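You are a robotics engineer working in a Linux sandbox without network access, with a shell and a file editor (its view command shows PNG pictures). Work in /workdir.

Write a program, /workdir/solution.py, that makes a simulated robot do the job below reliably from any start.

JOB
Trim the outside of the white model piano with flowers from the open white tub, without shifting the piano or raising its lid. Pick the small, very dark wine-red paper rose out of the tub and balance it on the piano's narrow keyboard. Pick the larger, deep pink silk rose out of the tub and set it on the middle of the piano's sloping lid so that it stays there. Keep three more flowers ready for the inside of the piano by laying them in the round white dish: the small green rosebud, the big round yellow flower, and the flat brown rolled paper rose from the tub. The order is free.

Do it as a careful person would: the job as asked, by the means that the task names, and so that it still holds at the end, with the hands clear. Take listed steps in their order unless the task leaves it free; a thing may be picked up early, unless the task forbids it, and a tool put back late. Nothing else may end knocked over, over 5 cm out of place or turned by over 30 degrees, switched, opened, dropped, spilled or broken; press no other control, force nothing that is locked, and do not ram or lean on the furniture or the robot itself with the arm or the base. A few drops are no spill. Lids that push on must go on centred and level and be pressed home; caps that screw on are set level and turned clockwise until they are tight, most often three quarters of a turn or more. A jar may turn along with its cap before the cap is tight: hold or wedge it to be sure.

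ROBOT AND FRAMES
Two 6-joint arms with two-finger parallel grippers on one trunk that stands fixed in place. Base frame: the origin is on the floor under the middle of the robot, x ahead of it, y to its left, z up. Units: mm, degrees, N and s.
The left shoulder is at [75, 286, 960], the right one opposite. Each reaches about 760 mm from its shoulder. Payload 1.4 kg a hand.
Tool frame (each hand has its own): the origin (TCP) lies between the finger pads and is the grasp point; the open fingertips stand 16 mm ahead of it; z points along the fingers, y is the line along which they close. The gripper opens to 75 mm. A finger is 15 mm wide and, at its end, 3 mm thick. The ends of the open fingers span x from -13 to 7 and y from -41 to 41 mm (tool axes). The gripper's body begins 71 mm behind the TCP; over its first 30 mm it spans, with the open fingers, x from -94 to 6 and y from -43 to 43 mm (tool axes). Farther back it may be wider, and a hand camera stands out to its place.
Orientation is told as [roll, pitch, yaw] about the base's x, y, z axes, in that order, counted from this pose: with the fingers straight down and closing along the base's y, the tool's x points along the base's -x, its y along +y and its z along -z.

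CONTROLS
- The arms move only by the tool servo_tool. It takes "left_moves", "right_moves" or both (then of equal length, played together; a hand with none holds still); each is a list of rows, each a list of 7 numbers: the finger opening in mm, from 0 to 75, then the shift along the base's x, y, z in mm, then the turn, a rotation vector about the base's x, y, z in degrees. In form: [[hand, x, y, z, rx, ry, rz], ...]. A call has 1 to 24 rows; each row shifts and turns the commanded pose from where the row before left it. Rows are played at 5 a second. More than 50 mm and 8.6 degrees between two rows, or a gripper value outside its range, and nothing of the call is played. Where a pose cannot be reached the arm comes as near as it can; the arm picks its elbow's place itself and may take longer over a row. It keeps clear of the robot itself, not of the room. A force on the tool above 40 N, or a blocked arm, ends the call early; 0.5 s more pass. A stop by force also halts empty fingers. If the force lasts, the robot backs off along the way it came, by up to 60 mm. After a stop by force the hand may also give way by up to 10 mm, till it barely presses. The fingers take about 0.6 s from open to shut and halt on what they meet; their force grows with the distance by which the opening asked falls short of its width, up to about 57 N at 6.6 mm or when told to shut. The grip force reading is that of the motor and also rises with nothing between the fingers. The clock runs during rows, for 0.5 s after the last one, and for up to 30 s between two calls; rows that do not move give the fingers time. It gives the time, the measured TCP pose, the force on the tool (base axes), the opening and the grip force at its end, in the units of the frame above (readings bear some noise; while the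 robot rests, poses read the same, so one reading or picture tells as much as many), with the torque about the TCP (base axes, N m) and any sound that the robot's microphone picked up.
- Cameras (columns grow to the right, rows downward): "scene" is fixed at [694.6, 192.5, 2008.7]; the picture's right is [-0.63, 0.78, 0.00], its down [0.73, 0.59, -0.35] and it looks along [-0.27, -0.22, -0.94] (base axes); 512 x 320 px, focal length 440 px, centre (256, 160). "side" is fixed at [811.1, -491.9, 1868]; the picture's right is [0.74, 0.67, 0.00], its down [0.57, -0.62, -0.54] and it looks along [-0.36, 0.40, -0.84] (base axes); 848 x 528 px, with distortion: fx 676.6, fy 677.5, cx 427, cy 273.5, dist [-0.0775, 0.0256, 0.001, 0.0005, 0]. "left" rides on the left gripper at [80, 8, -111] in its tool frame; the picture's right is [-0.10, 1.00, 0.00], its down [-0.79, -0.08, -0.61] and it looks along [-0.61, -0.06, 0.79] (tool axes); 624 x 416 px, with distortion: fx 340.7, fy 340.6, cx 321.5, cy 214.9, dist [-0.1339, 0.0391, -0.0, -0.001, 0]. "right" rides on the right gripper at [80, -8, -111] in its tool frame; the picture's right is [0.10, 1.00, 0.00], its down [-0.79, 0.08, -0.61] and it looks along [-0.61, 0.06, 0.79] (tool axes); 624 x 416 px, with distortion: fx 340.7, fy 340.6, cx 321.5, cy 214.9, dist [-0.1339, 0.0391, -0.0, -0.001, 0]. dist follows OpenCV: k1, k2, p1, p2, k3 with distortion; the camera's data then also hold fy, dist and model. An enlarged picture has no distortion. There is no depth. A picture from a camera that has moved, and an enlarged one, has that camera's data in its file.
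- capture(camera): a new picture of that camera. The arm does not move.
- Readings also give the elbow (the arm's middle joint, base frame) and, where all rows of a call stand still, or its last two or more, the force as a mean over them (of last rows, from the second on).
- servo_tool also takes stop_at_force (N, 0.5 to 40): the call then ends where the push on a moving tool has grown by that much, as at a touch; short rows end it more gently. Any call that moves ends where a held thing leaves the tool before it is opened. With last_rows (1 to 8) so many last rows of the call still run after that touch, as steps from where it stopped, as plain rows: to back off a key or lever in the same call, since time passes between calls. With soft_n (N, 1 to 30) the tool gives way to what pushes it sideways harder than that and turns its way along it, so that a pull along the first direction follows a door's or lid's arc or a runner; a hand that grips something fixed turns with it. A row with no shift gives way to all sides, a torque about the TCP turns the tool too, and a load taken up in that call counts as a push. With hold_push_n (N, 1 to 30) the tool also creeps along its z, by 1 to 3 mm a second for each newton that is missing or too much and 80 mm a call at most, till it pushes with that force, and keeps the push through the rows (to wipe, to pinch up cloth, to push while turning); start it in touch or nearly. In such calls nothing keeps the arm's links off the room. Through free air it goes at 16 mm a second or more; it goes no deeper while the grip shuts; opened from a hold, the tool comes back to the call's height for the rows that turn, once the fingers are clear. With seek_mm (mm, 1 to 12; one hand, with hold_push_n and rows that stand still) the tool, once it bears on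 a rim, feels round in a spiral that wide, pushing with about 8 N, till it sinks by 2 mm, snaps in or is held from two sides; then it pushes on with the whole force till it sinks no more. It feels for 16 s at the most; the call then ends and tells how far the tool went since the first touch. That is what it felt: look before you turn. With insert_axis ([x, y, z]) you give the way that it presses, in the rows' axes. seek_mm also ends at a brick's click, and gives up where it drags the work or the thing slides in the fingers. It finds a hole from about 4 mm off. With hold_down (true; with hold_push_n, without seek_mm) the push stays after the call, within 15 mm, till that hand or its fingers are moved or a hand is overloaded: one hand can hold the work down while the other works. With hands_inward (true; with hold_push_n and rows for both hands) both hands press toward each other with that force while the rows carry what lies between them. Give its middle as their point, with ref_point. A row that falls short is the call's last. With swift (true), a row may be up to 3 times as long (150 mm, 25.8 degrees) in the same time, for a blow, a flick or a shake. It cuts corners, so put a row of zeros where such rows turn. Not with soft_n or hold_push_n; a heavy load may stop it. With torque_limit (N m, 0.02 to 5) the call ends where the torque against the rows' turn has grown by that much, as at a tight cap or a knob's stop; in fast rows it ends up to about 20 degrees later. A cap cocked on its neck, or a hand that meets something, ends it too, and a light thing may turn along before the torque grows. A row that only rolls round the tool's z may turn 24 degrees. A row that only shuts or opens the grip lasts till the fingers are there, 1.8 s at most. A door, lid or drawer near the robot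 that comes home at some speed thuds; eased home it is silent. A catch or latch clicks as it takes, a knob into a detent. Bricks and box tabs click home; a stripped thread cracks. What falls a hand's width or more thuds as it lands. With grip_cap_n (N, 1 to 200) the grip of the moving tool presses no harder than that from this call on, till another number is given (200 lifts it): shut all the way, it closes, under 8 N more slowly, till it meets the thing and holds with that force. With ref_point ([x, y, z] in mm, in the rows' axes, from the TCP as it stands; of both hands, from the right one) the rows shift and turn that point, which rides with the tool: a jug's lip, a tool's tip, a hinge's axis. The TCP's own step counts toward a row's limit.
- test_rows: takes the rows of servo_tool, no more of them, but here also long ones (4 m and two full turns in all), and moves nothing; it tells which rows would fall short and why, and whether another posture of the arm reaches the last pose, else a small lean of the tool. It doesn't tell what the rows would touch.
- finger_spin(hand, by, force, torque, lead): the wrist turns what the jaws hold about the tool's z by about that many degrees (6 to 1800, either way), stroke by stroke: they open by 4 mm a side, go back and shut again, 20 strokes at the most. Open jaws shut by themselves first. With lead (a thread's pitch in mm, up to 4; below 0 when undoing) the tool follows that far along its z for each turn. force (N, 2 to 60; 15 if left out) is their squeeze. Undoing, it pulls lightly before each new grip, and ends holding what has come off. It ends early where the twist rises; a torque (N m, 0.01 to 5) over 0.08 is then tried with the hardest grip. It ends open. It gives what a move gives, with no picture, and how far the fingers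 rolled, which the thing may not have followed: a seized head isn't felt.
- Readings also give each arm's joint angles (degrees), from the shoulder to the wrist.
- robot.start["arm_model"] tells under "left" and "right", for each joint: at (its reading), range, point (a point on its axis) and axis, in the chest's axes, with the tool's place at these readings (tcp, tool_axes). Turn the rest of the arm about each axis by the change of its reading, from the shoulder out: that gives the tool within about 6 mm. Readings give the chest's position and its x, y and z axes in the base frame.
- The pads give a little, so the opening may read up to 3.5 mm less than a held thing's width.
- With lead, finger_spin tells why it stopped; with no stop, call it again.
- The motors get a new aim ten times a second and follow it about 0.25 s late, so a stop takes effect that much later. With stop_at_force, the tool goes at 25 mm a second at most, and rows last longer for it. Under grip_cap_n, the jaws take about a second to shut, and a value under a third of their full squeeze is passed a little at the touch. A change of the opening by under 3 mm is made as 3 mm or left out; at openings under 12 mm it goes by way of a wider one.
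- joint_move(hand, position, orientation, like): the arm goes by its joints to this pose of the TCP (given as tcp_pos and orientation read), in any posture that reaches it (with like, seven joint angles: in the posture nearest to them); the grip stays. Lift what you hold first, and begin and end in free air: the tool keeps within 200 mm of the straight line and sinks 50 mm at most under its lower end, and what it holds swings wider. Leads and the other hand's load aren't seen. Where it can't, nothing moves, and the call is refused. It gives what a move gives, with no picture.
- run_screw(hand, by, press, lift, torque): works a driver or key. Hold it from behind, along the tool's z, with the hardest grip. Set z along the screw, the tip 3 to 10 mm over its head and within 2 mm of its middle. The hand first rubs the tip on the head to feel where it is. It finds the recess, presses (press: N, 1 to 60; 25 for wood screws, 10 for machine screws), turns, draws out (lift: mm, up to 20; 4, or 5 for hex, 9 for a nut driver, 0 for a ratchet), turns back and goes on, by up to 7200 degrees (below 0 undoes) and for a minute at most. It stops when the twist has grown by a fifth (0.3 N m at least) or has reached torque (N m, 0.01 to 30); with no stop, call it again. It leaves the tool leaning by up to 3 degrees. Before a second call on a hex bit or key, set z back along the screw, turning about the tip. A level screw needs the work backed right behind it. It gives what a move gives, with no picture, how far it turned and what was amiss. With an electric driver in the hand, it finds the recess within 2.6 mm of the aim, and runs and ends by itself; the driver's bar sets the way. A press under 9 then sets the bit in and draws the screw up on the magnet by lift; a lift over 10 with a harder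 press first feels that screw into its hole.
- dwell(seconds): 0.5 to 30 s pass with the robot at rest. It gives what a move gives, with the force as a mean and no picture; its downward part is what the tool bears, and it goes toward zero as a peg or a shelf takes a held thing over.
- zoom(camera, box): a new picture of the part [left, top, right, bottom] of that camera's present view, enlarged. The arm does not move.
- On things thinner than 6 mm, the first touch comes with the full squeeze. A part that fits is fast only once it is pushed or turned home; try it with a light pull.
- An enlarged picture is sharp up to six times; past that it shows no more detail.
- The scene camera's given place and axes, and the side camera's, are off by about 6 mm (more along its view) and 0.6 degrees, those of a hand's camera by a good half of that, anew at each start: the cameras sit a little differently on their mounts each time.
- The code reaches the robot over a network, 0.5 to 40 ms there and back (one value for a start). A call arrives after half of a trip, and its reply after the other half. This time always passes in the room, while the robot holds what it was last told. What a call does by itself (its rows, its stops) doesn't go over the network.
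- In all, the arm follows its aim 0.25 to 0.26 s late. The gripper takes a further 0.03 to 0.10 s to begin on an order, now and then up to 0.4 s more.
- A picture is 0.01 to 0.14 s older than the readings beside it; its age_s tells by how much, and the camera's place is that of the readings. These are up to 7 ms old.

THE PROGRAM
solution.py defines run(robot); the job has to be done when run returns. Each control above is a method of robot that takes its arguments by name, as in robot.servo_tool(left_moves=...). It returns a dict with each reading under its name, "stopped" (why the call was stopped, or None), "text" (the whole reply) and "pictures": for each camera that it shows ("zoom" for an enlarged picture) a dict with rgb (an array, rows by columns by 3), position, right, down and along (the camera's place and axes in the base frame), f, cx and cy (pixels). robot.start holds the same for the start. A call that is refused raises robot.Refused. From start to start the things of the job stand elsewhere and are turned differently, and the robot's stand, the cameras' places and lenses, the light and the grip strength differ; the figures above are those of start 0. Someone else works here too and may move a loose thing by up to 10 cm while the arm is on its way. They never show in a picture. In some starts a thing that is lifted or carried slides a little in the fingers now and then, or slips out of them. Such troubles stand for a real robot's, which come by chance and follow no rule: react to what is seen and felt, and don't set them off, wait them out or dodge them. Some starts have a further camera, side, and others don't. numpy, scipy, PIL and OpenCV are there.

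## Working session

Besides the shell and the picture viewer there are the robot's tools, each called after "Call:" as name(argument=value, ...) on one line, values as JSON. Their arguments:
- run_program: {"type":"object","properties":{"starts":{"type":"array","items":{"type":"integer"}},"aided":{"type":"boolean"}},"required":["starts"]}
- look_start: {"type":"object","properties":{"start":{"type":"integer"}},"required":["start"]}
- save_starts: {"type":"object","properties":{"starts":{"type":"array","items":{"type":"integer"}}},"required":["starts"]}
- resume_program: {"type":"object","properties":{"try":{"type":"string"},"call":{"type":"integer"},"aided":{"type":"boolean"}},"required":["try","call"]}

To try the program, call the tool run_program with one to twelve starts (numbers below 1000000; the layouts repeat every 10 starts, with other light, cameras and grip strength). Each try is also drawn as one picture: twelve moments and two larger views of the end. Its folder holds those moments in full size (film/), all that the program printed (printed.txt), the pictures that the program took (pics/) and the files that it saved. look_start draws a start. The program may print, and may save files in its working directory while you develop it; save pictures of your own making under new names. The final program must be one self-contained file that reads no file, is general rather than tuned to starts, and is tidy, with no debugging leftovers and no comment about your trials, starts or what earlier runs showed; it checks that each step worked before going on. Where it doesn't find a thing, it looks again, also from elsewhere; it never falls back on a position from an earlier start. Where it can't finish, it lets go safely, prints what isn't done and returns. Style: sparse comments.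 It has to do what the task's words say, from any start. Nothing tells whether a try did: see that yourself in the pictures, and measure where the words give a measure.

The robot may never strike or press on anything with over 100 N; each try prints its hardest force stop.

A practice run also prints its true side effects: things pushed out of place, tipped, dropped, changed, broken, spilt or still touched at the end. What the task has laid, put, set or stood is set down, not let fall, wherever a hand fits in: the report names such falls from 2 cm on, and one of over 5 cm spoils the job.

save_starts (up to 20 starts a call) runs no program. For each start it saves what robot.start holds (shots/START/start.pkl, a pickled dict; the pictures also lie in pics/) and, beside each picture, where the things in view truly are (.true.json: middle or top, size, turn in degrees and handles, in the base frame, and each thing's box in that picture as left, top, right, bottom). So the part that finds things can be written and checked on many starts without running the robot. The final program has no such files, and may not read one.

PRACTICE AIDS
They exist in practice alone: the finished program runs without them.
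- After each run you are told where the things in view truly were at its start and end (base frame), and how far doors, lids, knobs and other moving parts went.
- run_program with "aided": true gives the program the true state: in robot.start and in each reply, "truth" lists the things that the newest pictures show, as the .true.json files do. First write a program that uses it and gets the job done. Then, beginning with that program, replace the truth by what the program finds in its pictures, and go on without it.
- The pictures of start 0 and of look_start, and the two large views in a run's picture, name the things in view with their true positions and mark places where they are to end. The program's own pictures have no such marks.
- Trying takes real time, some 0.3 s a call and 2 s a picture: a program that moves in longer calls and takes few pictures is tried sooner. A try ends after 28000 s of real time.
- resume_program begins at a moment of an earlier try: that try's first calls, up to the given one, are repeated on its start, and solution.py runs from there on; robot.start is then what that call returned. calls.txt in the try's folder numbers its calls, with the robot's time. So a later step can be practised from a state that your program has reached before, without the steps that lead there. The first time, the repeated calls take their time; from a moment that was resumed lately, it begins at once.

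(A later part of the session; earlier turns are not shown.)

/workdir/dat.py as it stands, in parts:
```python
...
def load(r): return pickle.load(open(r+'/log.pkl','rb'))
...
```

```bash
cd /workdir && cat src/70_job.py
```

```text
def sharp_scene(robot, detail):
    """The scene camera's picture of the work area, pieced together from enlargements."""
    whole = View.of(robot.capture(camera="scene")["pictures"]["scene"])
    spots = lifted(Grid.over(*WORK_AREA, 20.0).points().reshape(-1, 2), TABLE_GUESS + 40)
    gain = min(6.0, 1 / (detail * whole.scale(spots.mean(0))))
    image = cv2.resize(whole.rgb, None, fx=gain, fy=gain).astype(np.float32)
    view = View(image, whole.f * gain, (whole.centre + 0.5) * gain - 0.5, whole.pose)
    pixels, size = whole.project(spots[whole.sees(spots)]), np.ceil(whole.size / gain)
    for step in np.unique((pixels - pixels.min(0)) // (size - 4), axis=0):
        corner = np.clip(np.floor(pixels.min(0)) + step * (size - 4) - 2, 0, whole.size - size)
        tile = zoom(robot, "scene", [*corner, *(corner + size)])
        ratio = view.f / tile.f
        warp = np.c_[ratio * np.eye(2), view.centre - ratio * tile.centre]
        inner = cv2.warpAffine(np.pad(np.ones(tile.size[::-1] - 6, np.float32), 3), warp, view.size) > 0.99
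        part = cv2.warpAffine(tile.rgb, warp, view.size, flags=cv2.INTER_CUBIC)[inner]
        image[inner] = part * (image[inner].mean(0) / part.mean(0))
    return view


def at(point, *angles):
    return Pose(np.array(point, float), attitude(*angles))


class Survey:
    """Finds out where the cameras, the arms and the things on the table are."""
    PARK = {"right": at([200, -450, 1000], -30), "left": at([230, 450, 1000], 30)}
    LOOKOUTS = {
        "right": [at([350, -50, 960], 0), at([440, -60, 950], 25, 10, 10), at([360, 30, 940], 40, 10, -10),
                  at([480, -80, 950], -10, 25), at([400, 20, 935], 30, 30), at([370, -80, 930], -15, 15)],
        "left": [at([380, 200, 960], 0), at([470, 130, 960], -30, 10, 10), at([350, 60, 940], -40, 0, -10),
                 at([500, 200, 970], 10, 20), at([420, 60, 940], -10, 25), at([400, 160, 930], 15, 15)]}
    OVERLOOKS = {"right": [at([380, -110, 875], 20, -15), at([290, -130, 890], 10, -20), at([360, 0, 900], 35, 10)],
                 "left": [at([290, 110, 890], -30, -20), at([380, 190, 900], -10, -10), at([400, 50, 910], -40, 5)]}
    MIDDLE, RANGE = np.array([400.0, 30.0]), 330

    def __init__(self, robot):
        self.robot, self.calibration = robot, Calibration(TABLE_GUESS)
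        self.arms = {hand: Arm(robot, hand, self.calibration) for hand in HANDS}
        self.arms["left"].other, self.arms["right"].other = self.arms["right"], self.arms["left"]
        self.bench = Bench(TABLE_GUESS)
        self.planner = Planner(self.bench)
        self.scene = self.raw_scene = self.table_map = None
        self.lost = set()

    def calibrate(self):
        for hand, arm in self.arms.items():
            arm.go(self.PARK[hand])
        self.raw_scene = sharp_scene(self.robot, 0.62)
        self.table_map = TableMap(self.raw_scene, TABLE_GUESS)
        for hand, arm in self.arms.items():
            sights = []
            for pose in self.LOOKOUTS[hand]:
                if arm.reaches(pose):
                    arm.go(*[at([300, pose.p[1] * 2, 990], 0)] * (not sights), pose)
                    sights.append((arm.picture(), arm.q, arm.read))
            arm.go(at([300, arm.pose.p[1] * 2, 990], 0), self.PARK[hand])
            arm.mount = arm.mount.shifted(mount_error([view for view, _, _ in sights]))
            if sum(self.register(arm, replace(view, pose=arm.mount), q, read, 40) for view, q, read in sights) < 3:
                raise Trouble(f"the {hand} camera could not be located")
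            trace("mount", arm.mount.p)
        self.calibration.fix_room()
        self.bench.table = self.calibration.table
        self.scene = self.calibration.scene(self.raw_scene)
        self.table_map = TableMap(self.scene, self.bench.table)

    def register(self, arm, view, q, read, search):
        tool = read.moved(self.calibration.error(arm.hand, arm.chain, q, read))
        pixels = self.table_map.match(replace(view, pose=tool @ view.pose), search)
        return pixels is not None and self.calibration.update(arm.hand, arm.chain, q, read, view, self.raw_scene, *pixels)

    def look(self, arm):
        """A hand picture in the base frame; the table in it refines the arm's pose."""
        view = arm.picture()
        self.register(arm, view, arm.q, arm.read, 10)
        return replace(view, pose=arm.pose @ view.pose)

    def travel(self, arm, goal):
        corners = self.planner.route(arm, arm.pose, goal, arm.opening, insist=True)
        arm.go(*corners or [arm.pose.shifted(-70 * arm.pose.R[:, 2])], goal)

    def park(self):
        for hand, arm in self.arms.items():
            if norm(arm.pose.p - self.PARK[hand].p) > 30:
                self.travel(arm, self.PARK[hand])

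    def views(self):
        """The scene camera's picture, then those of the hands from several places."""
        yield self.scene
        for hand, arm in self.arms.items():
            for pose in self.OVERLOOKS[hand]:
                if arm.reaches(pose):
                    self.travel(arm, pose)
                    yield self.look(arm)
            self.park()

    def find_thing(self, view, thing):
        fits = [fit_outline(view, thing, self.bench.places[thing])] if thing in self.bench.places else []
        if not fits or fits[0][1] < 0.65:
            fits = [fit_outline(view, thing, guess) for guess in search_outline(view, thing, self.bench.table)]
        pose, fit = max(fits, key=lambda found: found[1])
        if fit >= 0.65:
            self.bench.places[thing] = pose
        return fit >= 0.65

    def flower_near(self, view, kind, near, reach):
        for radius in (reach, 8):
            blob = find_blob(view, kind, near, radius, self.bench.flowers.values())
            if blob is None:
                return None
            near = self.bench.resting(view, view.project(blob.mean(0)), kind.height / 2)
        sizes, axes = np.linalg.eigh(np.cov(blob[:, :2].T))
        radii = kind.radius * np.clip(np.sqrt(sizes / np.sqrt(sizes.prod())), 0.9, 1.12)
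        return Flower(kind, near, axes * radii ** 2 @ axes.T) if norm(near[:2] - self.MIDDLE) < self.RANGE else None

    def find_flower(self, view, kind, last):
        places = [(last.middle, 25)] if last else []
        places += [(self.bench.places[TUB].p + UP * 15, 100)] * (kind in (PINK, WINE, ROLLED))
        if view is self.scene:
            places.append((lifted(self.MIDDLE, self.bench.table + 15), self.RANGE))
        else:
            spots = lifted(Grid.over([270, -230], np.array([680, 330]), 100.0).points().reshape(-1, 2), self.bench.table + 15)
            places += [(spot, 72) for spot in spots[view.sees(spots)]]
        for near, reach in places:
            flower = self.flower_near(view, kind, near, reach)
            if flower:
                self.bench.flowers[kind] = flower
                return True
        return False

    def find_all(self):
        last, self.bench.flowers = self.bench.flowers, {}
        things, kinds = [PIANO, TUB, DISH], KINDS
        for view in self.views():
            things = [thing for thing in things if not self.find_thing(view, thing)]
            if not things:
                break
        else:
            raise Trouble(f"the {things[0].name} was not found")
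        for view in self.views():
            kinds = [kind for kind in kinds if not self.find_flower(view, kind, last.get(kind))]
            if self.lost.issuperset(kinds):
                break
            trace("searching", [kind.name for kind in kinds])
        self.lost = set(kinds)
        self.park()

    def refresh(self):
        self.park()
        self.scene = self.calibration.scene(sharp_scene(self.robot, 0.9))
        self.find_all()

    def bare_spots(self):
        """Free spots of the table between the arms, the roomiest first."""
        grid = Grid.over([230, -160], np.array([540, 260]), 2.0)
        image, valid = self.scene.top_view(grid, self.bench.table, blur(self.scene.rgb, 1.5))
        level, spots = brightness(image, 1), lifted(grid.points(), self.bench.table)
        bare = valid & (norm(chroma(image, valid)) < 0.1) & (np.abs(level - np.median(level)) < 0.45)
        bare &= self.bench.ground(spots) == self.bench.table
        room = distance_transform_edt(np.pad(bare, 1))[1:-1, 1:-1] * grid.cell
        while room.max() > 32:
            spot = spots[np.unravel_index(room.argmax(), room.shape)]
            room[norm(spots - spot) < 50] = 0
            yield spot


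class Transfer:
    """Carries out a plan, looking and feeling on the way."""

    def __init__(self, survey, plan):
        self.survey, self.bench, self.plan = survey, survey.bench, plan
        self.arm, self.kind = plan.arm, plan.flower.kind
        self.middle = self.picture = None

    def check_place(self, view, thing):
        """Makes sure that a thing has not been moved, by the part of its outline that the hand does not hide."""
        arm, pose = self.arm, self.bench.places[thing]
        edge = arm.pose.local(pose(thing.outline)) - arm.mount.p
        x, y, _ = (arm.mount.p + edge * (16 - arm.mount.p[2]) / edge[:, 2:]).T
        hidden = (x < -75) | (x < 25) & (np.abs(y) < arm.opening / 2 + 14 - 0.9 * np.minimum(x, 0))
        shown = view.sees(pose(thing.outline), 10) & ~hidden & (edge[:, 2] > 0)
        if shown.mean() > 0.15:
            found, fit = fit_outline(view, thing, pose, shown)
            trace("  check", thing.name, round(shown.mean(), 2), round(fit, 2), found.p - pose.p)
            if fit < thing.LEAST_FIT:
                raise Trouble(f"the {thing.name} is no longer where it was")

    def check_flower(self, view):
        flower = self.plan.flower
        if view.sees(flower.middle, 20) and self.bench.shows(view.pose.p, flower):
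            blob = find_blob(view, self.kind, flower.middle, 8)
            trace("  sighted", None if blob is None else view.pose.R.T @ (blob.mean(0) - flower.middle))
            if blob is None or norm(blob.mean(0) - flower.middle) > 6:
                raise Trouble(f"the {self.kind.name} is no longer where it was")

    def pick(self):
        arm, flower, grasp = self.arm, self.plan.flower, self.plan.grasp
        arm.set_opening(grasp.opening)
        arm.go(*self.plan.approach)
        view = self.survey.look(arm)
        self.check_flower(view)
        if TUB.side(self.bench.places[TUB].local(flower.middle)) < 0:
            self.check_place(view, TUB)
        try:
            for height, within in ((HOVER, 3), (14, 2), (0, 1.2)):
                pose = grasp.pose.shifted(UP * height)
                arm.go(pose, stride=8)
                arm.settle(pose, within)
                self.check_flower(self.survey.look(arm))
                trace("pick", height, "off", arm.pose.p - pose.p)
            arm.settle(grasp.pose, 1.2)
            if not arm.grip(grasp.width + 2, 0.7 * self.kind.height, self.kind.squeeze):
                raise Trouble(f"the {self.kind.name} was missed")
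        except Trouble:
            arm.set_opening(grasp.opening)
            arm.go(grasp.hover, stride=8)
            raise
        del self.bench.flowers[self.kind]
        self.middle = arm.pose.local(flower.middle) * [1, 0, 1]
        trace("@", self.kind.name, arm.pose(self.middle), "held", self.middle, arm.opening)

    def inspect(self):
        """A picture, and where the held flower's middle now is in the tool's frame."""
        arm = self.arm
        if not arm.still_holds():
            raise Trouble(f"the {self.kind.name} slipped out of the fingers")
        view = self.survey.look(arm)
        own = replace(view, pose=arm.mount)
        self.picture = self.picture or own
        shift, sure = shift_between(self.picture, own, self.middle, 0.42 * (arm.opening + 4))
        across, down = facing(own, self.middle).R[:, :2], -arm.pose.R[2]
        fall = across @ across.T @ down
        drop = shift @ fall / (fall @ fall)
        trace("@", self.kind.name, arm.pose(self.middle), "shift", shift, round(sure, 2), "drop", round(drop, 1), "N", arm.squeeze)
        return view, self.middle + down * drop * (sure > 0.4 and drop > 1)

    def set_down(self, setting):
        arm, site = self.arm, setting.site
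        spot = setting.pose(setting.middle)
        for height, out, within in ((15, 8, 2), (5, 2, 1.5), (0.8, 0, 1.5)):
            view, middle = self.inspect()
            if site.thing is PIANO and self.kind == WINE and height > 1:
                piano, fit = fit_keys(view, self.bench.places[PIANO])
                trace("keys", self.bench.places[PIANO].local(piano.p), round(fit, 2))
                if fit < 0.4:
                    raise Trouble("the keyboard is not where it was")
                spot = setting.pose(setting.middle) + piano.p - self.bench.places[PIANO].p
            elif site.thing and height > 10:
                self.check_place(view, site.thing)
            pose = Pose(spot + UP * height + site.away * out - setting.pose.R @ middle, setting.pose.R)
            arm.go(pose, stride=6 if out else 2)
            arm.settle(pose, within, 8 if out else 3)
            trace("place", height, "off", arm.pose.p - pose.p)
        self.let_go(setting.opening)
        arm.go(pose.shifted(UP * 8 + site.away * 4), setting.hover.shifted(site.away * 5), stride=6)

    def let_go(self, opening):
        self.bench.flowers[self.kind] = Flower(self.kind, self.arm.pose(self.middle), np.eye(2) * self.kind.radius ** 2)
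        self.arm.release(opening)
        self.middle = None

    def put_back(self):
        """Returns the held flower to where it came from, or else lowers it where it is."""
        arm, grasp = self.arm, self.plan.grasp
        try:
            corners = self.survey.planner.route(arm, arm.pose, grasp.hover, arm.opening, self.kind, self.middle, True)
            arm.go(*corners or self.plan.carry[::-1], grasp.hover)
            self.set_down(grasp)
        except Trouble:
            if self.middle is not None:
                spot = arm.pose(self.middle)
                arm.go(arm.pose.shifted(UP * (self.bench.ground(spot) + self.kind.height / 2 + 3 - spot[2])), stride=5)
                self.let_go(grasp.opening)

    def run(self):
        self.pick()
        try:
            self.arm.go(self.plan.carry[0], stride=15)
            self.inspect()
            self.arm.go(self.plan.carry[1], self.plan.setting.hover)
            self.set_down(self.plan.setting)
        except Trouble:
            if self.middle is not None and self.arm.still_holds():
                self.put_back()
            raise


class Job:
    ORDER, TRIES = (PINK, ROLLED, GREEN, YELLOW, WINE), 6
    DISH_SLOTS = {YELLOW: (14, 0, 0), GREEN: (-15, 17.5, 0), ROLLED: (-15, -17.5, 0)}

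    def __init__(self, robot):
        self.survey = Survey(robot)
        self.arms, self.bench, self.planner = self.survey.arms, self.survey.bench, self.survey.planner

    def is_done(self, kind):
        if kind not in self.bench.flowers:
            return False
        x, y, z = self.bench.places[PIANO if kind in (PINK, WINE) else DISH].local(self.bench.flowers[kind].middle)
        if kind == WINE:
            return abs(x) < 65 and -24 < y < 0 and z > Piano.KEYS
        if kind == PINK:
            return abs(x + 22) < 28 and abs(y - 124) < 26
        return np.hypot(x, y) < Dish.RADIUS - 0.9 * kind.radius

    def sites(self, kind):
        piano = self.bench.places[PIANO]
        if kind == WINE:
            return [Site(Pose(piano([x, -15.5, Piano.KEYS]), np.eye(3)), abs(x) / 30, PIANO, -piano.R[:, 1]) for x in (0, -15, -30)]
        if kind == PINK:
            spot = np.array([-21.0, 120.0])
            return [Site(Pose(piano(lifted(spot, PIANO.lid_height(spot))), turn(-piano.R[:, 1] * Piano.SLOPE)), 0, PIANO)]
        dish, sites = self.bench.places[DISH].p, []
        x, y, _ = dish - self.arms["right"].chain.points[0]
        slot = dish + turn([0, 0, np.degrees(np.arctan2(y, x))]) @ self.DISH_SLOTS[kind]
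        base = 0.75 * kind.radius * CIRCLE
        others = [flower for other, flower in self.bench.flowers.items() if other != kind]
        for spot in lifted(Grid.over(dish[:2] - 30, dish[:2] + 31, 3.0).points().reshape(-1, 2), dish[2] + Dish.FLOOR):
            gap = min([flower.distance(spot) - kind.radius for flower in others], default=99)
            rise = self.bench.ground(spot + base).max() - spot[2]
            if norm(spot - dish) < 30:
                sites.append(Site(Pose(spot + UP * rise, np.eye(3)), 0.3 * norm(spot - slot) + rise + 2 * np.exp(-gap / 2), DISH))
        return cheapest_first(sites)[:2]

    def direct_plan(self, flower, sites):
        hands = HANDS[::-1] if flower.kind == PINK else HANDS
        return next(filter(None, (self.planner.transfer(self.arms[hand], flower, sites) for hand in hands)), None)

    def plan(self, kind):
        """A transfer to the flower's place, or else to a free spot from which that can be done."""
        flower, sites = self.bench.flowers[kind], self.sites(kind)
        plan = self.direct_plan(flower, sites)
        for spot in islice(self.survey.bare_spots(), 0 if plan else 4):
            if self.direct_plan(replace(flower, middle=spot + UP * kind.height / 2), sites):
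                plan = self.direct_plan(flower, [Site(Pose(spot, np.eye(3)))])
            if plan:
                break
        if plan is None:
            raise Trouble(f"the {kind.name} cannot be reached")
        trace("PLAN", kind.name, plan.arm.hand, plan.grasp.lean, plan.grasp.opening, "bite", 16 - plan.grasp.middle[2], round(plan.grasp.cost, 1), round(plan.setting.cost, 1), plan.setting.site.foot.p)
        return plan

    def run(self):
        self.survey.calibrate()
        self.survey.find_all()
        tries = dict.fromkeys(self.ORDER, 0)
        while True:
            due = [kind for kind in self.ORDER if kind in self.bench.flowers and not self.is_done(kind) and tries[kind] < self.TRIES]
            if not due:
                return
            kind = min(due, key=lambda kind: tries[kind] // 3)
            tries[kind] += 1
            try:
                Transfer(self.survey, self.plan(kind)).run()
            except Trouble as trouble:
                print(f"{trouble}; looking again")
            self.survey.refresh()


def trace(*words):
    print(*words)


def run(robot):
    job = Job(robot)
    try:
        job.run()
    except (Trouble, robot.Refused) as trouble:
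        print(f"stopped: {trouble}")
        with suppress(Trouble, robot.Refused):
            job.survey.park()
    undone = [kind.name for kind in Job.ORDER if not job.is_done(kind)]
    print(f"not in place: {', '.join(undone)}" if undone else "all five flowers are in place")
```

```bash
cd /workdir && cat src/50_bench.py src/55_sight.py
```

```text
@dataclass(frozen=True)
class Kind:
    name: str
    hue: float
    radius: float
    height: float
    bite: float  # how far behind the fingertips its middle is held
    squeeze: float


PINK = Kind("pink silk rose", 15, 21.5, 30, 9, 1.2)
WINE = Kind("wine-red paper rose", 34, 14, 23, 6.5, 0.7)
YELLOW = Kind("yellow flower", 76, 21.5, 29, 7, 1.2)
GREEN = Kind("green rosebud", 89, 13, 26, 6, 1.2)
ROLLED = Kind("rolled paper rose", 73, 12, 15, 3, 1.5)
KINDS = (YELLOW, PINK, WINE, GREEN, ROLLED)


@dataclass
class Flower:
    kind: Kind
    middle: np.ndarray
    ellipse: np.ndarray

    def half_width(self, direction):
        direction = direction[..., :2] / (norm(direction[..., :2])[..., None] + 1e-9)
        return np.sqrt(np.einsum("...i,ij,...j", direction, self.ellipse, direction))

    def distance(self, points):
        offset = points - self.middle
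        return prism(norm(offset[..., :2]) - self.half_width(offset), offset[..., 2] - self.kind.height / 2)


def prism(side, top):
    """Distance from an upright body, given those from its side and from its top."""
    return np.hypot(np.maximum(side, 0), np.maximum(top, 0)) + np.minimum(np.maximum(side, top), 0)


def box_side(points, middle, half, radius=0.0):
    x, y = np.moveaxis(np.abs(points[..., :2] - middle) - half + radius, -1, 0)
    return prism(x, y) - radius


def rounded_box(half, radius):
    angles = np.radians([90 * quarter + a for quarter in range(4) for a in range(0, 91, 15)])
    corners = np.repeat([[1, 1], [-1, 1], [-1, -1], [1, -1]], 7, axis=0) * (np.array(half) - radius)
    points = corners + radius * np.c_[np.cos(angles), np.sin(angles)]
    return spread(np.vstack([points, points[:1]]), 2.0)


class Piano:
    """Frame: x along the keys to the lid's high side, y from the wall behind the keys to the tail."""
    name, YAWS, LEAST_FIT = "piano", 360, 0.25
    KEYS, SLOPE = 61.0, 11.9
    LID = np.array([(-80.3, -4), (-73, -4), (-71, 0), (63, 0), (65, -4), (69.3, -4), (69.3, 40), (68, 48), (64, 55),
                    (55, 61), (43, 69), (36, 77), (32.5, 85), (31.5, 95), (31.5, 155), (30, 167), (26, 180),
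                    (20, 190), (10, 200), (0, 204.5), (-12, 207), (-25, 208), (-40, 206.5), (-52, 203.5),
                    (-62, 198), (-70, 191), (-76, 182), (-79, 172), (-80.3, 160), (-80.3, -4)])
    BLACK_KEYS = [-71.2 + 6.78 * k for k in range(1, 21) if k % 7 in (1, 2, 4, 5, 6)]

    def __init__(self):
        edge = spread(self.LID, 2.0)
        self.outline = lifted(edge, self.lid_height(edge))
        self.grid = Grid.over([-200, -150], np.array([200, 330]), 1.0)
        inside = self.grid.fill(self.LID)
        self.side = distance_transform_edt(1 - inside) - distance_transform_edt(inside)

    def lid_height(self, points):
        return 113 + (np.clip(points[..., 0], -80, 70) + 21.7) * np.tan(np.radians(self.SLOPE))

    def lid_side(self, points):
        return sample(self.side, self.grid.index(points)[..., ::-1])

    def ground(self, points):
        keys = np.where(box_side(points, [0, -12], [76, 13.5]) < 0, self.KEYS, 0)
        return np.where(self.lid_side(points) < 0, self.lid_height(points), keys)

    def distance(self, points):
        z = points[..., 2]
        over_lid = z - self.lid_height(points)
        return np.min([prism(self.lid_side(points), over_lid),
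                       prism(box_side(points, [0, -12], [76, 13.5]), z - self.KEYS),
                       prism(box_side(np.abs(points) * [1, -1, 1], [74.5, -12], [2, 16]), z - 85)
                       + 99 * (points[..., 1] > 4),
                       prism(box_side(points, [44, 38], [27, 36]), over_lid - 4),
                       prism(box_side(points, [2, 178], [21, 29]), over_lid - 4),
                       *(prism(box_side(points, [-73, y], [23, 13]), over_lid - 5) for y in (41, 133))], axis=0)


class Tub:
    name, YAWS, LEAST_FIT = "tub", 180, 0.3
    FLOOR, RIM, HALF = 3.0, 58.0, np.array([104.0, 68.0])
    outline = lifted(rounded_box(HALF, 28), RIM)

    def side(self, points):
        return box_side(points, [0, 0], self.HALF, 28)

    def ground(self, points):
        return np.where(self.side(points) < 0, self.FLOOR, 0)

    def distance(self, points):
        side, z = self.side(points), points[..., 2]
        wall = np.maximum(side, -side - np.interp(z, [0, self.RIM], [8.5, 5]))
        return np.minimum(prism(wall, z - self.RIM), prism(side, z - self.FLOOR))


class Dish:
    name, YAWS, LEAST_FIT = "dish", 1, 0.6
    FLOOR, RIM, FLAT, RADIUS = 8.0, 24.0, 32.0, 55.0
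    outline = lifted(rounded_box([RADIUS, RADIUS], RADIUS - 0.01), RIM)

    def ground(self, points):
        return np.interp(norm(points[..., :2]), [self.FLAT, self.RADIUS], [self.FLOOR, self.RIM], right=0)

    def distance(self, points):
        out, z = norm(points[..., :2]), points[..., 2]
        slope = np.arctan2(self.RIM - self.FLOOR, self.RADIUS - self.FLAT)
        wall = (z - self.FLOOR) * np.cos(slope) - (out - self.FLAT) * np.sin(slope)
        return np.maximum(np.minimum(z - self.FLOOR, wall), prism(out - self.RADIUS, z - self.RIM))


PIANO, TUB, DISH = Piano(), Tub(), Dish()


class Bench:
    """What is known to stand on the table."""

    def __init__(self, table):
        self.table, self.places, self.flowers = table, {}, {}

    def ground(self, points):
        heights = [thing.ground(pose.local(points)) for thing, pose in self.places.items()]
        return self.table + np.max([np.zeros(points.shape[:-1]), *heights], axis=0)

    def distance(self, points, without=None):
        return np.min([points[..., 2] - self.table,
                       *(thing.distance(pose.local(points)) for thing, pose in self.places.items()),
                       *(flower.distance(points) for kind, flower in self.flowers.items() if kind != without)], axis=0)

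    def shows(self, eye, flower):
        """Whether nothing that is known hides the flower from this point."""
        share = np.linspace(0.2, 1, 40)
        line = flower.middle + (eye - flower.middle) * share[:, None]
        return (self.distance(line, flower.kind) > 0.55 * flower.kind.radius * (1 - share)).all()

    def resting(self, view, pixel, height):
        """The farthest unhidden point on a line of sight that lies that high above its ground."""
        line = view.hit(pixel, self.table + height + np.arange(135, -0.01, -0.5)[:, None])
        below = line[:, 2] - height < self.ground(line) + 0.26
        entries = np.flatnonzero(below & ~np.r_[False, below[:-1]])
        unhidden = np.minimum.accumulate(self.distance(line))[entries] > -3
        return line[entries[max(unhidden.sum() - 1, 0)]]


def brightness(rgb, sigma):
    return np.log(blur(rgb.astype(np.float32).mean(2), sigma) + 8)


def chroma(rgb, valid, sigma=1.2):
    """Redness and yellowness, relative to the mostly neutral surroundings."""
    r, g, b = np.moveaxis(np.log(blur(rgb.astype(np.float32), sigma) + 6), -1, 0)
    tint = np.dstack([r - g, (r + g) / 2 - b])
    return (tint - np.median(tint[valid], axis=0)) * valid[..., None]


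def placed(points, tries):
    """Points of a thing for each row of x, y, z and yaw."""
    cos, sin = np.cos(np.radians(tries[:, 3:])), np.sin(np.radians(tries[:, 3:]))
    x, y, z = points.T
    return np.stack([cos * x - sin * y, sin * x + cos * y, z + 0 * cos], -1) + tries[:, None, :3]


def stance(pose):
    return np.r_[pose.p, np.degrees(np.arctan2(pose.R[1, 0], pose.R[0, 0]))]


def standing(row):
    return Pose(row[:3], turn([0, 0, row[3]]))


def fit_outline(view, thing, near, shown=slice(None)):
    """A light thing's pose near a guess, and how much of its outline shows."""
    scale = view.scale(near.p)
    level = brightness(view.rgb, max(0.7 * scale, 0.8))

    def score(tries):
        edge = view.project(placed(thing.outline, tries))
        return np.tanh(contrast(level, edge, max(scale, 1.0)) / 0.12)[:, shown].mean(1)

    row, fit = best_of(score, stance(near), [5, 5, 0, 3 * (thing.YAWS > 1)], [1.25, 1.25, 1, 0.75])
    return standing(row), fit


def search_outline(view, thing, table):
    """Likely poses of a light thing anywhere in the work area."""
    grid = Grid.over(*WORK_AREA + [[-80], [80]], 2.0)
    image, valid = view.top_view(grid, table + thing.outline[:, 2].mean(), blur(view.rgb, 1.0))
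    slope = np.dstack(np.gradient(brightness(image, 1.3))) * cv2.erode(np.uint8(valid), np.ones((9, 9)))[..., None]
    slope = np.float32(slope / (norm(slope)[..., None] + 0.03))
    middle, found = thing.outline[:, :2].mean(0), []
    half = int(norm(thing.outline[:, :2] - middle).max() / grid.cell) + 2
    for yaw in range(0, thing.YAWS, 3):
        rotation = turn([0, 0, yaw])[:2, :2]
        edge = (thing.outline[:, :2] - middle) @ rotation.T
        stencil = np.zeros((2 * half + 1, 2 * half + 1, 2), np.float32)
        np.add.at(stencil, tuple(np.int32(np.round(edge / grid.cell) + half).T), np.gradient(edge, axis=0)[:, ::-1] * [-1, 1])
        score = cv2.matchTemplate(slope, stencil, cv2.TM_CCORR)
        spot = np.unravel_index(score.argmax(), score.shape)
        found.append((score.max(), *(grid.point(np.add(spot, half)) - rotation @ middle), table, yaw))
    return [standing(np.array(row[1:])) for row in sorted(found, reverse=True)[:2]]


def fit_keys(view, near):
    """The piano's pose from its black keys, and how well they show."""
    scale = view.scale(near([0, -8, Piano.KEYS]))
    level = brightness(view.rgb, 0.3 * scale)
    pairs = [[(x + side * 0.9, y), (x + side * 2.6, y)] for x in Piano.BLACK_KEYS for side in (-1, 1) for y in (-4, -7, -10)]
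    pairs += [[(x + dx, -11.4), (x + dx, -14.6)] for x in Piano.BLACK_KEYS for dx in (-0.9, -0.3, 0.3, 0.9)]
    black, white = lifted(pairs, Piano.KEYS - 0.3).swapaxes(0, 1)
    sight = view.pose.p - near([0, -8, Piano.KEYS])
    axes = np.array([[*near.R[:, 0], 0], [*near.R[:, 1], 0], [*sight / sight[2], 0], [0, 0, 0, 1]])

    def score(tries):
        rows = stance(near) + tries @ axes
        step = sample(level, view.project(placed(white, rows))) - sample(level, view.project(placed(black, rows)))
        return np.tanh(step / 0.7).mean(1)

    row, fit = best_of(score, np.zeros(4), [5, 7, 3, 1.5], [0.7, 1, 1, 0.75])
    return standing(stance(near) + row @ axes), fit


def facing(view, point):
    """A frame at the point whose z points at the camera."""
    z = (view.pose.p - point) / norm(view.pose.p - point)
    y = np.cross(z, view.pose.R[:, 1])
    y /= norm(y)
    return Pose(np.asarray(point, float), np.c_[np.cross(y, z), y, z])


def find_blob(view, kind, near, reach, taken=()):
    """Points that cover a flower's silhouette, on the plane through near that faces the camera."""
    frame = facing(view, near)
    extent = reach + 2.2 * kind.radius
    grid = Grid.over([-extent, -extent], np.array([extent, extent]), 0.6 if reach < 50 else 1.0)
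    image, valid = replace(view, pose=frame.inverse() @ view.pose).top_view(grid, 0)
    if not valid.any():
        return None
    tint, hue = chroma(image, valid, 0.7 / grid.cell), np.radians(kind.hue)
    along, across = tint @ [np.cos(hue), np.sin(hue)], tint @ [-np.sin(hue), np.cos(hue)]
    member = np.float32(np.clip((along - 0.08) / 0.12, 0, 1) * (np.abs(across) < 0.02 + 0.3 * along))
    spots = grid.points()
    for other in taken:
        sight = frame.local(other.middle) - frame.local(view.pose.p)
        spot = sight[:2] * norm(view.pose.p - near) / -sight[2]
        member[norm(spots - spot) < other.kind.radius] = 0
    size = kind.radius / grid.cell
    ring = norm(np.moveaxis(np.mgrid[-int(1.6 * size):int(1.6 * size) + 1, -int(1.6 * size):int(1.6 * size) + 1], 0, -1)) / size
    core, rim = ring < 0.8, (ring > 1.2) & (ring < 1.6)
    score = cv2.filter2D(member, -1, np.float32(core / core.sum() - 1.3 * rim / rim.sum())) * (norm(spots) <= reach)
    for _ in range(6):
        peak = np.unravel_index(score.argmax(), score.shape)
        if score[peak] < 0.4:
            break
        away = norm(spots - spots[peak]) / kind.radius
        score[away < 1] = 0
        mean = np.array([along[away < 0.7].mean(), across[away < 0.7].mean()])
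        if mean[0] < 0.17 or abs(np.degrees(np.arctan2(mean[1], mean[0]))) > 9:
            continue
        mask = cv2.morphologyEx(np.uint8((member > 0.5) & (away < 1.45)), cv2.MORPH_OPEN, np.ones((3, 3)))
        outlines = cv2.findContours(cv2.morphologyEx(mask, cv2.MORPH_CLOSE, np.ones((5, 5))), cv2.RETR_EXTERNAL, cv2.CHAIN_APPROX_NONE)[0]
        if outlines:
            mask = cv2.fillConvexPoly(np.zeros_like(mask), cv2.convexHull(max(outlines, key=cv2.contourArea)), 1)
            return frame(lifted(spots[mask > 0], 0.0))
    return None


def shift_between(before, after, middle, radius):
    """How far a held thing has moved across the line of sight between two pictures, and how sure that is."""
    frame = facing(before, middle)
    grid = Grid.over([-radius - 14] * 2, np.array([radius + 14] * 2), 0.4)
    old, new = (replace(view, pose=frame.inverse() @ view.pose).top_view(grid, 0)[0] for view in (before, after))
    old, new = (brightness(image, 1.0) - brightness(image, 6.0) for image in (old, new))
    core = np.s_[35:-35, 35:-35]
    score = cv2.matchTemplate(new, old[core], cv2.TM_CCOEFF_NORMED, mask=np.uint8(norm(grid.points()) < radius)[core])
    peak = np.unravel_index(score.argmax(), score.shape)
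    return frame.R @ lifted((np.array(peak) - 35) * grid.cell, 0.0), score[peak]
```

```bash
cd /workdir && cat src/60_plan.py harness.py rp.py revive.py; cat ex1.py; ls runs | tail -20
```

```text
@lru_cache
def hand_shape(hand, opening):
    """Points on the gripper in the tool's frame, and the share of the usual margin that each can do without."""
    points = []
    for z in (16, 12, 7, 1, -6, -14, -22, -30, -38, -46, -54):
        front = np.interp(z, [-54, -48, -38, -27, 16], [-96, -73, -53, -43, -5])
        thickness = np.interp(z, [-54, -35, -10, 16], [19, 16, 7.5, 3])
        points += [(x, side * (opening / 2 + t), z) for x in np.linspace(front, 6.5, int((6.5 - front) / 9) + 2)
                   for side in (-1, 1) for t in (0, thickness)]
    points += [(x, y, z) for x in (-96, -62, -28, 7) for y in np.linspace(-44, 44, 7) for z in (-56, -78, -101)]
    middle = 8 if hand == "left" else -8
    camera = spread([(-15, -117), (71, -117), (88.5, -104), (101, -123), (84, -138)], 9.0)
    points += [(x, middle + y, z) for x, z in camera for y in (-15, 0, 15)]
    points = np.array(points, float)
    return points, np.interp(points[:, 2], [-10, 12], [0, 4])


@dataclass
class Site:
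    """Where a flower is to stand: its foot's pose, on what, and the side from which it comes in."""
    foot: Pose
    cost: float = 0.0
    thing: object = None
    away: np.ndarray = field(default_factory=lambda: np.zeros(3))


@dataclass
class Hold:
    """A way to have the hand at a flower; middle is the flower's middle in the tool's frame."""
    cost: float
    pose: Pose
    lean: tuple
    opening: int
    middle: np.ndarray
    width: float
    site: Site

    @property
    def hover(self):
        return self.pose.shifted(UP * HOVER + self.site.away * 10)


@dataclass
class Plan:
    """A transfer of one flower, with the corners of the way to it and of the way with it."""
    arm: Arm
    flower: Flower
    grasp: Hold
    setting: Hold
    approach: list = None
    carry: list = None

    @property
    def cost(self):
        tilt, roll = self.grasp.lean
        return self.grasp.cost + self.setting.cost + 0.03 * tilt + 0.1 * abs(roll)


def cheapest_first(options):
    return sorted(options, key=lambda option: option.cost)


class Planner:
    MARGIN = 3.5
    LEANS = [(tilt, roll) for tilt in range(0, 46, 5) for roll in (0, -6, 6, -12, 12)]

    def __init__(self, bench):
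        self.bench = bench

    def room(self, arm, poses, opening, kind=None):
        points, spare = hand_shape(arm.hand, opening)
        return (self.bench.distance(np.array([pose(points) for pose in poses]), kind) + spare).min(1)

    def holds(self, arm, flower, lean, middles, site):
        """The best hold for each heading that has room."""
        kind, (x, y, _), found = flower.kind, flower.middle - arm.chain.points[0], []
        slant = kind.height * abs(np.sin(np.radians(lean[1])))
        for swing in range(-60, 61, 10):
            axes = attitude(np.degrees(np.arctan2(y, x)) + swing, *lean)
            width, options = 2 * flower.half_width(axes[:, 1]), []
            axes = site.foot.R @ axes
            for (gap, gap_cost), (middle, cost) in product(((7.5, 0), (4, 2)), middles):
                pose, opening = Pose(flower.middle - axes @ middle, axes), int(min(width + 2 * gap + slant, FULL_OPENING))
                room = self.room(arm, [pose], opening, kind)[0]
                if room > self.MARGIN:
                    cost += site.cost + gap_cost + 40 * np.exp(-room / 2.5) + 0.02 * abs(swing) + 0.15 * width
                    cost += 1.5 * (not self.bench.shows(pose(arm.mount.p) + UP * HOVER, flower))
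                    options.append(Hold(cost, pose, lean, opening, middle, width, site))
                if room > 7:
                    break
            found += cheapest_first(options)[:1]
        return found

    def best_in_reach(self, arm, holds):
        return next((h for h in cheapest_first(holds) if arm.reaches(h.pose) and arm.reaches(h.hover, 2)), None)

    def transfer(self, arm, flower, sites):
        """The best plan by which this arm takes a flower and sets it down, as it stood, at one of the sites."""
        kind, plans = flower.kind, []
        origin = Site(Pose(flower.middle - UP * kind.height / 2, np.eye(3)))
        middles = [(np.array([0.5, 0, 16 - bite]), cost) for bite, cost in ((kind.bite, 0), (kind.bite - 2, 5 if kind == WINE else 2))]
        for lean in self.LEANS:
            grasp = self.best_in_reach(arm, self.holds(arm, flower, lean, middles, origin))
            if grasp is None:
                continue
            settings = []
            for site in sites:
                placed_flower = Flower(kind, site.foot(UP * kind.height / 2), np.eye(2) * (grasp.width / 2) ** 2)
                settings += self.holds(arm, placed_flower, lean, [(grasp.middle, 0)], site)
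            setting = self.best_in_reach(arm, settings)
            if setting:
                plans.append(Plan(arm, flower, grasp, setting))
        for plan in cheapest_first(plans):
            grasp = plan.grasp
            plan.approach = self.route(arm, arm.pose, grasp.hover, grasp.opening)
            plan.carry = self.route(arm, grasp.pose, plan.setting.hover, int(grasp.width), kind, grasp.middle)
            if plan.approach and plan.carry:
                return plan
        return None

    def route(self, arm, start, goal, opening, kind=None, load=None, insist=False):
        """The two corners of a low way up, over and down; load is a held flower's middle in the tool's frame."""

        def room(poses):
            space = self.room(arm, poses, opening, kind)
            if load is not None:
                space = np.minimum(space, self.bench.distance(np.array([p(load) for p in poses]), kind) - kind.radius)
            return space.min()

        def raised(pose, z):
            outward = np.cross(pose.p - arm.chain.points[0], UP)
            for lean in range(0, 25, 6):
                corner = Pose(lifted(pose.p, max(z, pose.p[2])), turn(outward / norm(outward) * lean) @ pose.R)
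                if arm.reaches(corner):
                    return corner
            return None

        best = (-np.inf, None)
        for z in np.arange(50, 240, 10) + self.bench.table:
            up, down = raised(start, z), raised(goal, z)
            if up is None or down is None:
                continue
            over, legs = [up, *between(up, down, 10)], between(start, up, 10) + between(down, goal, 10)
            slack = min(room(over) - 14, room(legs) - min(room([start, goal]), 6) + 0.5)
            if slack > (best[0] if insist else 0) and all(arm.reaches(pose, 1.5) for pose in over[::4]):
                best = (slack, [up, down])
                if slack > 0:
                    break
        return best[1]


import sys,pickle,time,traceback
import numpy as np
np.set_printoptions(suppress=True,precision=1,linewidth=200)
import main
SHORT={'wine-red paper rose':'wine','pink silk rose':'pink','green rosebud':'green','yellow ranunculus':'yellow','rolled paper rose':'rolled','trinket dish':'dish','flower tub':'tub','model piano':'piano'}
class Spy:
    def __init__(s,robot,out):
        s.r=robot;s.start=robot.start;s.Refused=robot.Refused;s.n=0;s.out=out;s.T={};s.N={};s.log=[]
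    def __getattr__(s,name):
        def f(**k):
            r=getattr(s.r,name)(**k);s.n+=1
            s.log.append((name,k,{a:({c:{x:y for x,y in p.items() if x!='rgb'} for c,p in b.items()} if a=='pictures' else b) for a,b in r.items()}))
            if r.get('stopped'): s.out('STOPPED',r['stopped'])
            for a in r:
                if 'sound' in a or 'heard' in a: s.out('SOUND',r[a])
            t=r.get('truth') or []
            for x in (t.get('things',[]) if isinstance(t,dict) else t):
                n=SHORT.get(x['name'])
                if n:
                    v=np.r_[x['centre'],x.get('yaw',0),x.get('tilt',0)]
                    s.N[n]=v
                    if n in s.T and (np.abs(v-s.T[n])>[0.9,0.9,0.9,2,2]).any(): s.out('   true',n,v.round().astype(int))
                    elif n in s.T: continue
                    s.T[n]=v
            return r
        return f
def run(robot):
    f=open('trace.txt','w');t0=time.time()
    def out(*w):
        if w[0]=='@':
            n=[v for k,v in SHORT.items() if k.split()[0]==w[1].split()[0]][0]
            if n not in spy.N: return
            w=('  @',n,'true-est',spy.N[n][:3]-w[2],'tilt',int(spy.N[n][4]),*w[3:])
        print(spy.n,*w,file=f,flush=True)
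    jobs=[];init=main.Job.__init__
    def hook(j,r): jobs.append(j);init(j,r)
    main.Job.__init__=hook
    spy=Spy(robot,out);main.trace=out
    main.print=lambda *w:(out('PRINT',*w),print(*w))
    try: main.run(spy)
    except Exception: out(traceback.format_exc());raise
    finally:
        out('real',round(time.time()-t0),'cpu',round(time.process_time()))
        pickle.dump((robot.start,spy.log),open('log.pkl','wb'))
        main.Job.__init__=init
        j=jobs[0].survey;pickle.dump(dict(cal=j.calibration.__dict__,mount={h:a.mount for h,a in j.arms.items()}),open('job.pkl','wb'))
import pickle,glob,cv2,numpy as np
import main
from main import *
from sv import files
from mont import mont
np.set_printoptions(suppress=True,precision=1,linewidth=200)
def bgr(x): return np.ascontiguousarray(np.clip(x,0,255).astype('u1')[...,::-1])
class Replay:
    class Refused(Exception): pass
    def __init__(s,run,at=0):
        s.dir=glob.glob(f'/workdir/runs/{run}*')[0];s.start,s.log=pickle.load(open(s.dir+'/log.pkl','rb'));s.F=files(s.dir);s.n=at
    def reply(s,n):
        r=dict(s.log[n-1][2])
        if n in s.F: r['pictures']={c:{**p,'rgb':cv2.imread(s.F[n])[...,::-1].copy()} for c,p in r['pictures'].items()}
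        return r
    def __getattr__(s,name):
        def f(**k):
            s.n+=1;assert s.log[s.n-1][0]==name,(s.n,name,s.log[s.n-1][0]);return s.reply(s.n)
        return f
    def captures(s): return [i+1 for i,x in enumerate(s.log) if x[0]=='capture']
    def job(s):
        J=Job(s);j=J.survey;j.job=J;d=pickle.load(open(s.dir+'/job.pkl','rb'));j.calibration.__dict__.update(d['cal']);j.bench.table=j.calibration.table
        for h,a in j.arms.items(): a.mount=d['mount'][h]
        return j
    def scene(s,j,call):
        s.n=call-1;j.scene=j.calibration.scene(sharp_scene(s,0.62 if call==s.captures()[0] else 0.9));return j.scene
import pickle,glob,numpy as np
import main
from main import *
np.set_printoptions(suppress=True,precision=1,linewidth=200)
main.trace=lambda *w:None
class Fake:
    def __init__(s,robot,start): s.r=robot;s.start=start;s.last={}
    def __getattr__(s,n):
        def f(**k):
            s.last=getattr(s.r,n)(**k);return s.last
        return f
    def true(s,name):
        for x in s.last.get('truth',[]):
            if name in x['name']: return np.r_[x['centre'],x['yaw'],x['tilt']]
def revive(robot,run,call):
    start,log=pickle.load(open(glob.glob(f'/workdir/runs/{run}*')[0]+'/log.pkl','rb'))
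    f=Fake(robot,start);job=Job(f)
    for n,k,rep in log[:call]:
        if n=='servo_tool':
            for h,a in job.arms.items():
                for row in k.get(h+'_moves',[]): a.command=a.command.moved(np.array(row[1:]));a.opening=row[0]
                a.note(rep)
                if rep['stopped']: a.command=a.read
    return job,f
import sys,os; sys.path.insert(0,'/workdir')
from revive import *
def setup(robot,run,call):
    job,f=revive(robot,run,call)
    d=pickle.load(open(glob.glob(f'/workdir/runs/{run}*')[0]+'/job.pkl','rb'))
    job.calibration.__dict__.update(d['cal'])
    for h,a in job.arms.items(): a.mount=d['mount'][h]
    return job,f
def variant():
    L=open('/workdir/variants.txt').read().strip().split('\n');open('/workdir/variants.txt','w').write('\n'.join(L[1:]));print('VARIANT',L[0]);return eval(L[0])
def snap(robot,name,p):
    for c in('scene','side'):
        if c in S['pictures']:
            v=View.of(S['pictures'][c]);u=v.project(p);h=45 if c=='side' else 28
            z=zoom(robot,c,[u[0]-h*1.6,u[1]-h,u[0]+h*1.6,u[1]+h]);cv2.imwrite(f'/workdir/v/{name}_{c}.png',z.rgb[...,::-1])
def run(robot):
    global S
    V=variant()
    job,f=setup(robot,'024_start2',316);a=job.arms['right'];S=f.start
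    w0=np.array([584,-74,775,-90,0.]);snap(f,'c',w0[:3]+UP*15);a.set_opening(41);P=a.pose
    mid=P([-1.3,0,11]);R=turn([0,0,V.get('yaw',0)])@P.R@turn([0,V.get('tilt',0),0]);P=Pose(mid-R@[-1.3,0,11],R)
    fw=lifted(P.R[:,2],0);fw/=norm(fw);side=np.cross(UP,fw)
    g=P.shifted(fw*V['f']+UP*V['z']+side*V.get('s',0))
    if V.get('yaw') or V.get('tilt'): a.go(a.pose.shifted(UP*30),g.shifted(UP*30),stride=8);a.go(g.shifted(UP*6),stride=6)
    a.go(g,stride=2);a.settle(g,0.7);print('off',a.pose.p-g.p,'tilt',np.degrees(np.arccos(-g.R[2,2])).round(),'yaw',np.degrees(np.arctan2(fw[1],fw[0])).round(),f.true('wine'))
    if V.get('snap'): snap(f,V['snap'],w0[:3]+UP*15)
    s='';p0=a.pose.p
    for o in V['o']:
        a.set_opening(o);w=f.true('wine');w=w0*np.nan if w is None else w;v=w-w0;h=a.pose.p-p0;s+=f' {o}:{a.squeeze}({v[:3]@fw:.0f},{v[:3]@side:.0f},y{v[3]:.0f},t{w[4]:.0f}|{h@fw:.1f},{h[2]:.1f})'
    print(s)
    a.go(a.pose.shifted(UP*20),stride=5);a.set_opening(a.opening);print(a.squeeze,f.true('wine'))
022_start2
023_start2
024_start0
024_start2
025_start2
026_start2
027_start2
028_start2
029_start2
030_start2
031_start2
032_start2
033_start2
034_start2
035_start2
036_start0
037_start0
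038_start0
038_start1
038_start3
```

```bash
cd /workdir && cat tr.py; python tr.py 038_start0 100 160; python - <<'E'
import pickle,numpy as np
start,log=pickle.load(open('runs/038_start0/log.pkl','rb'))
for n in range(125,150):
    name,k,r=log[n-1]
    if name=='servo_tool':
        rows=k.get('right_moves') or k.get('left_moves')
        print(n,[x[0] for x in rows][:6],r['clock'],r['right_opening'],r['right_gripper_force'],r['right_tcp_pos'],r.get('heard'))
print(log[140][2]['text'])
E
```

```text
import sys,glob,re
r=glob.glob(f'/workdir/runs/{sys.argv[1]}*')[0]
lo,hi=(int(sys.argv[2]),int(sys.argv[3])) if len(sys.argv)>3 else (0,99999)
out=[];g=[]
for l in open(r+'/trace.txt'):
    w=l.split()
    if not w or not w[0].isdigit(): out.append(l.rstrip());continue
    if not lo<=int(w[0])<=hi: continue
    if w[1]=='grip': g.append(f'{w[2]}:{w[3]}');continue
    if w[1]=='STOPPED' and 'held thing' in l: g.append('!');continue
    if w[1]=='true' and g: g.append('('+w[2][0]+' '+' '.join(re.findall(r'-?\d+',l)[1:])+')');continue
    if g: out.append('  grip '+' '.join(g));g=[]
    if w[1]=='true':
        s='('+w[2]+' '+' '.join(re.findall(r'-?\d+',l)[1:])+')'
        if out and out[-1].startswith('  T'): out[-1]+=s
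        else: out.append(f'  T{w[0]} '+s)
        continue
    out.append(re.sub(r'\s+',' ',l).replace('[ ','[').replace(' ]',']')[:150])
print('\n'.join(o if len(o)<420 else o[:200]+' ... '+o[-200:] for o in out))
100 @ pink true-est [-12.6 1. 2.1] tilt 12 shift [0. 0. 0.] 0.67 drop 0.0 N 1.9 
100 check piano 0.42 0.73 [1.6 -2.7 0.] 
  T101 (pink 583 135 904 -87 12)
101 place 15 off [0.3 -0.3 -0.9] 
102 @ pink true-est [-12.9 1. 2.] tilt 12 shift [0. 0. 0.] 0.67 drop 0.0 N 2.0 
  T103 (pink 583 135 897 -87 12)(pink 583 135 896 -87 12)(pink 582 134 894 -88 12)
105 place 5 off [-0.5 -1.1 -0.7] 
106 @ pink true-est [-13.1 0.9 1.7] tilt 12 shift [0. 0. 0.] 0.68 drop 0.0 N 1.9 
  T107 (pink 582 135 890 -87 12)
107 place 0.8 off [-0.8 0. -0.6] 
  T108 (pink 582 135 887 -87 12)
118 PLAN rolled paper rose right (25, -6) 33 bite 1.0 11.3 11.2 [331.8 -175.7 768.1] 
122 sighted [0.1 -0.7 -0.3] 
122 check tub 0.37 0.91 [-0.9 -1.8 0.] 
125 sighted [0.3 -0.6 -0.2] 
125 pick 35.0 off [0. 0.4 -0.6] 
127 sighted [-1.6 -0.6 -0.1] 
127 pick 14 off [0.5 -1.2 0.8] 
  T132 (tub 531 -98 789 -91 0)
133 sighted [0.2 0.5 0.] 
133 pick 0 off [0.6 0.1 -0.2] 
  T134 (wine 585 -73 775 -90 0)(tub 531 -99 789 -91 0)
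  grip 26:0 25:0 (r 584 -125 771 -91 0) 24:1.4 !
141 SOUND crack 
  grip 23:0 22:0 (r 584 -126 771 -90 1) 21:1.3 (r 584 -125 771 -90 1) 20:3.3
152 @ rolled true-est [-10. 4.9 0.3] tilt 1 held [2.3 0. 15.6] 20 
  T153 (rolled 582 -126 835 -90 2)
154 @ rolled true-est [-9.3 3.3 0.6] tilt 2 shift [0. 0. 0.] 1.0 drop 0.0 N 3.3 
  T155 (rolled 323 -179 812 -24 1)
156 @ rolled true-est [-10.5 0.6 1.4] tilt 1 shift [0.3 -0. 0.2] 0.85 drop 0.5 N 3.7 
156 check dish 0.73 0.99 [0.2 0.5 0.] 
  T157 (rolled 323 -176 793 -24 1)
157 place 15 off [1. -0.4 0.3] 
158 @ rolled true-est [-9.3 1.1 2.1] tilt 1 shift [0.3 -0. 0.2] 0.82 drop 0.5 N 3.3 
  T159 (rolled 322 -175 783 -24 1)
159 place 5 off [-0.5 0.4 0.8] 
160 @ rolled true-est [-9.4 0.3 1.5] tilt 1 shift [0.3 -0. 0.2] 0.77 drop 0.5 N 3.5 
126 [33.0, 33.0, 33.0, 33.0, 33.0] 171.7 33.2 0.2 [581.6, -125.8, 796.0] None
128 [33.0, 33.0, 33.0, 33.0] 173.2 33.2 0.0 [581.5, -123.8, 782.6] None
129 [33.0, 33.0, 33.0] 174.3 33.2 0.0 [582.6, -126.1, 782.6] None
130 [33.0, 33.0, 33.0] 175.4 33.2 0.0 [581.2, -124.1, 780.0] None
131 [33.0, 33.0, 33.0] 176.5 33.2 0.1 [581.6, -126.3, 780.7] None
132 [33.0, 33.0, 33.0] 177.7 33.2 0.1 [581.6, -124.6, 781.0] None
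134 [30.0, 26.0, 26.0] 178.8 26.4 0.0 [581.3, -124.6, 781.0] None
135 [29.0, 25.0, 25.0] 180.2 25.3 0.1 [581.7, -124.1, 782.6] None
136 [28.0, 24.0, 24.0] 181.6 24.2 1.8 [581.8, -124.1, 782.7] None
137 [24.0, 24.0] 182.5 24.2 1.1 [581.8, -124.1, 782.7] None
138 [24.0, 24.0] 183.4 24.2 1.2 [581.8, -124.1, 782.8] None
139 [24.0, 24.0] 184.3 24.2 2.2 [581.8, -124.1, 782.8] None
140 [24.0, 24.0] 185.2 24.2 2.0 [581.8, -124.1, 782.8] None
141 [27.0, 23.0, 23.0] 187.0 23.1 0.2 [582.2, -125.1, 782.4] crack
142 [26.0, 22.0, 22.0] 188.1 21.8 0.1 [582.3, -125.0, 782.4] None
143 [25.0, 21.0, 21.0] 189.2 20.9 1.6 [582.3, -125.1, 782.5] None
144 [21.0, 21.0] 190.2 20.9 1.6 [582.3, -125.1, 782.5] None
145 [21.0, 21.0] 191.1 20.9 1.2 [582.2, -125.1, 782.5] None
146 [21.0, 21.0] 192.0 20.9 1.2 [582.2, -125.1, 782.5] None
147 [21.0, 21.0] 192.9 20.9 1.9 [582.2, -125.1, 782.5] None
148 [24.0, 20.0, 20.0] 194.3 20.7 2.7 [582.3, -125.1, 782.5] None
149 [20.0, 20.0] 195.2 20.7 3.4 [582.3, -125.1, 782.5] None
clock: 187.0
left_tcp_pos: [225.7, 443.5, 999.3]
left_orientation: [0.2, 3.0, 31.7]
left_ft_force: [-0.4, 0.1, -0.1]
left_mean force: [-0.2, -0.7, -0.92]
left_moment: [0.01, -0.03, 0.02]
left_opening: 55.2
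left_gripper_force: 0.1
left_joint angles: [-39.0, 0.7, 0.0, 100.1, 82.1, 90.6, -7.3]
left_elbow: [78.2, 315.2, 1223.9]
right_tcp_pos: [582.2, -125.1, 782.4]
right_orientation: [-6.5, -24.7, -3.0]
right_ft_force: [0.8, 0.4, -0.1]
right_mean force: [-1.16, -0.54, -0.33]
right_moment: [0.03, 0.02, -0.02]
right_opening: 23.1
right_gripper_force: 0.2
right_joint angles: [21.6, 64.9, 0.0, 50.6, 44.4, 106.0, 23.1]
right_elbow: [300.9, -205.1, 1072.2]
right joints allow a turn about the tool's z of: [90.0, -140.0]
chest position: [0.2, -0.0, 960.1]
chest axes: [[1.0, 0.0, 0.0], [0.0, 1.0, 0.0], [0.0, 0.0, 1.0]]
heard: crack
stopped in row 3 (right hand): the held thing left the tool; the commanded pose is now the measured one
```

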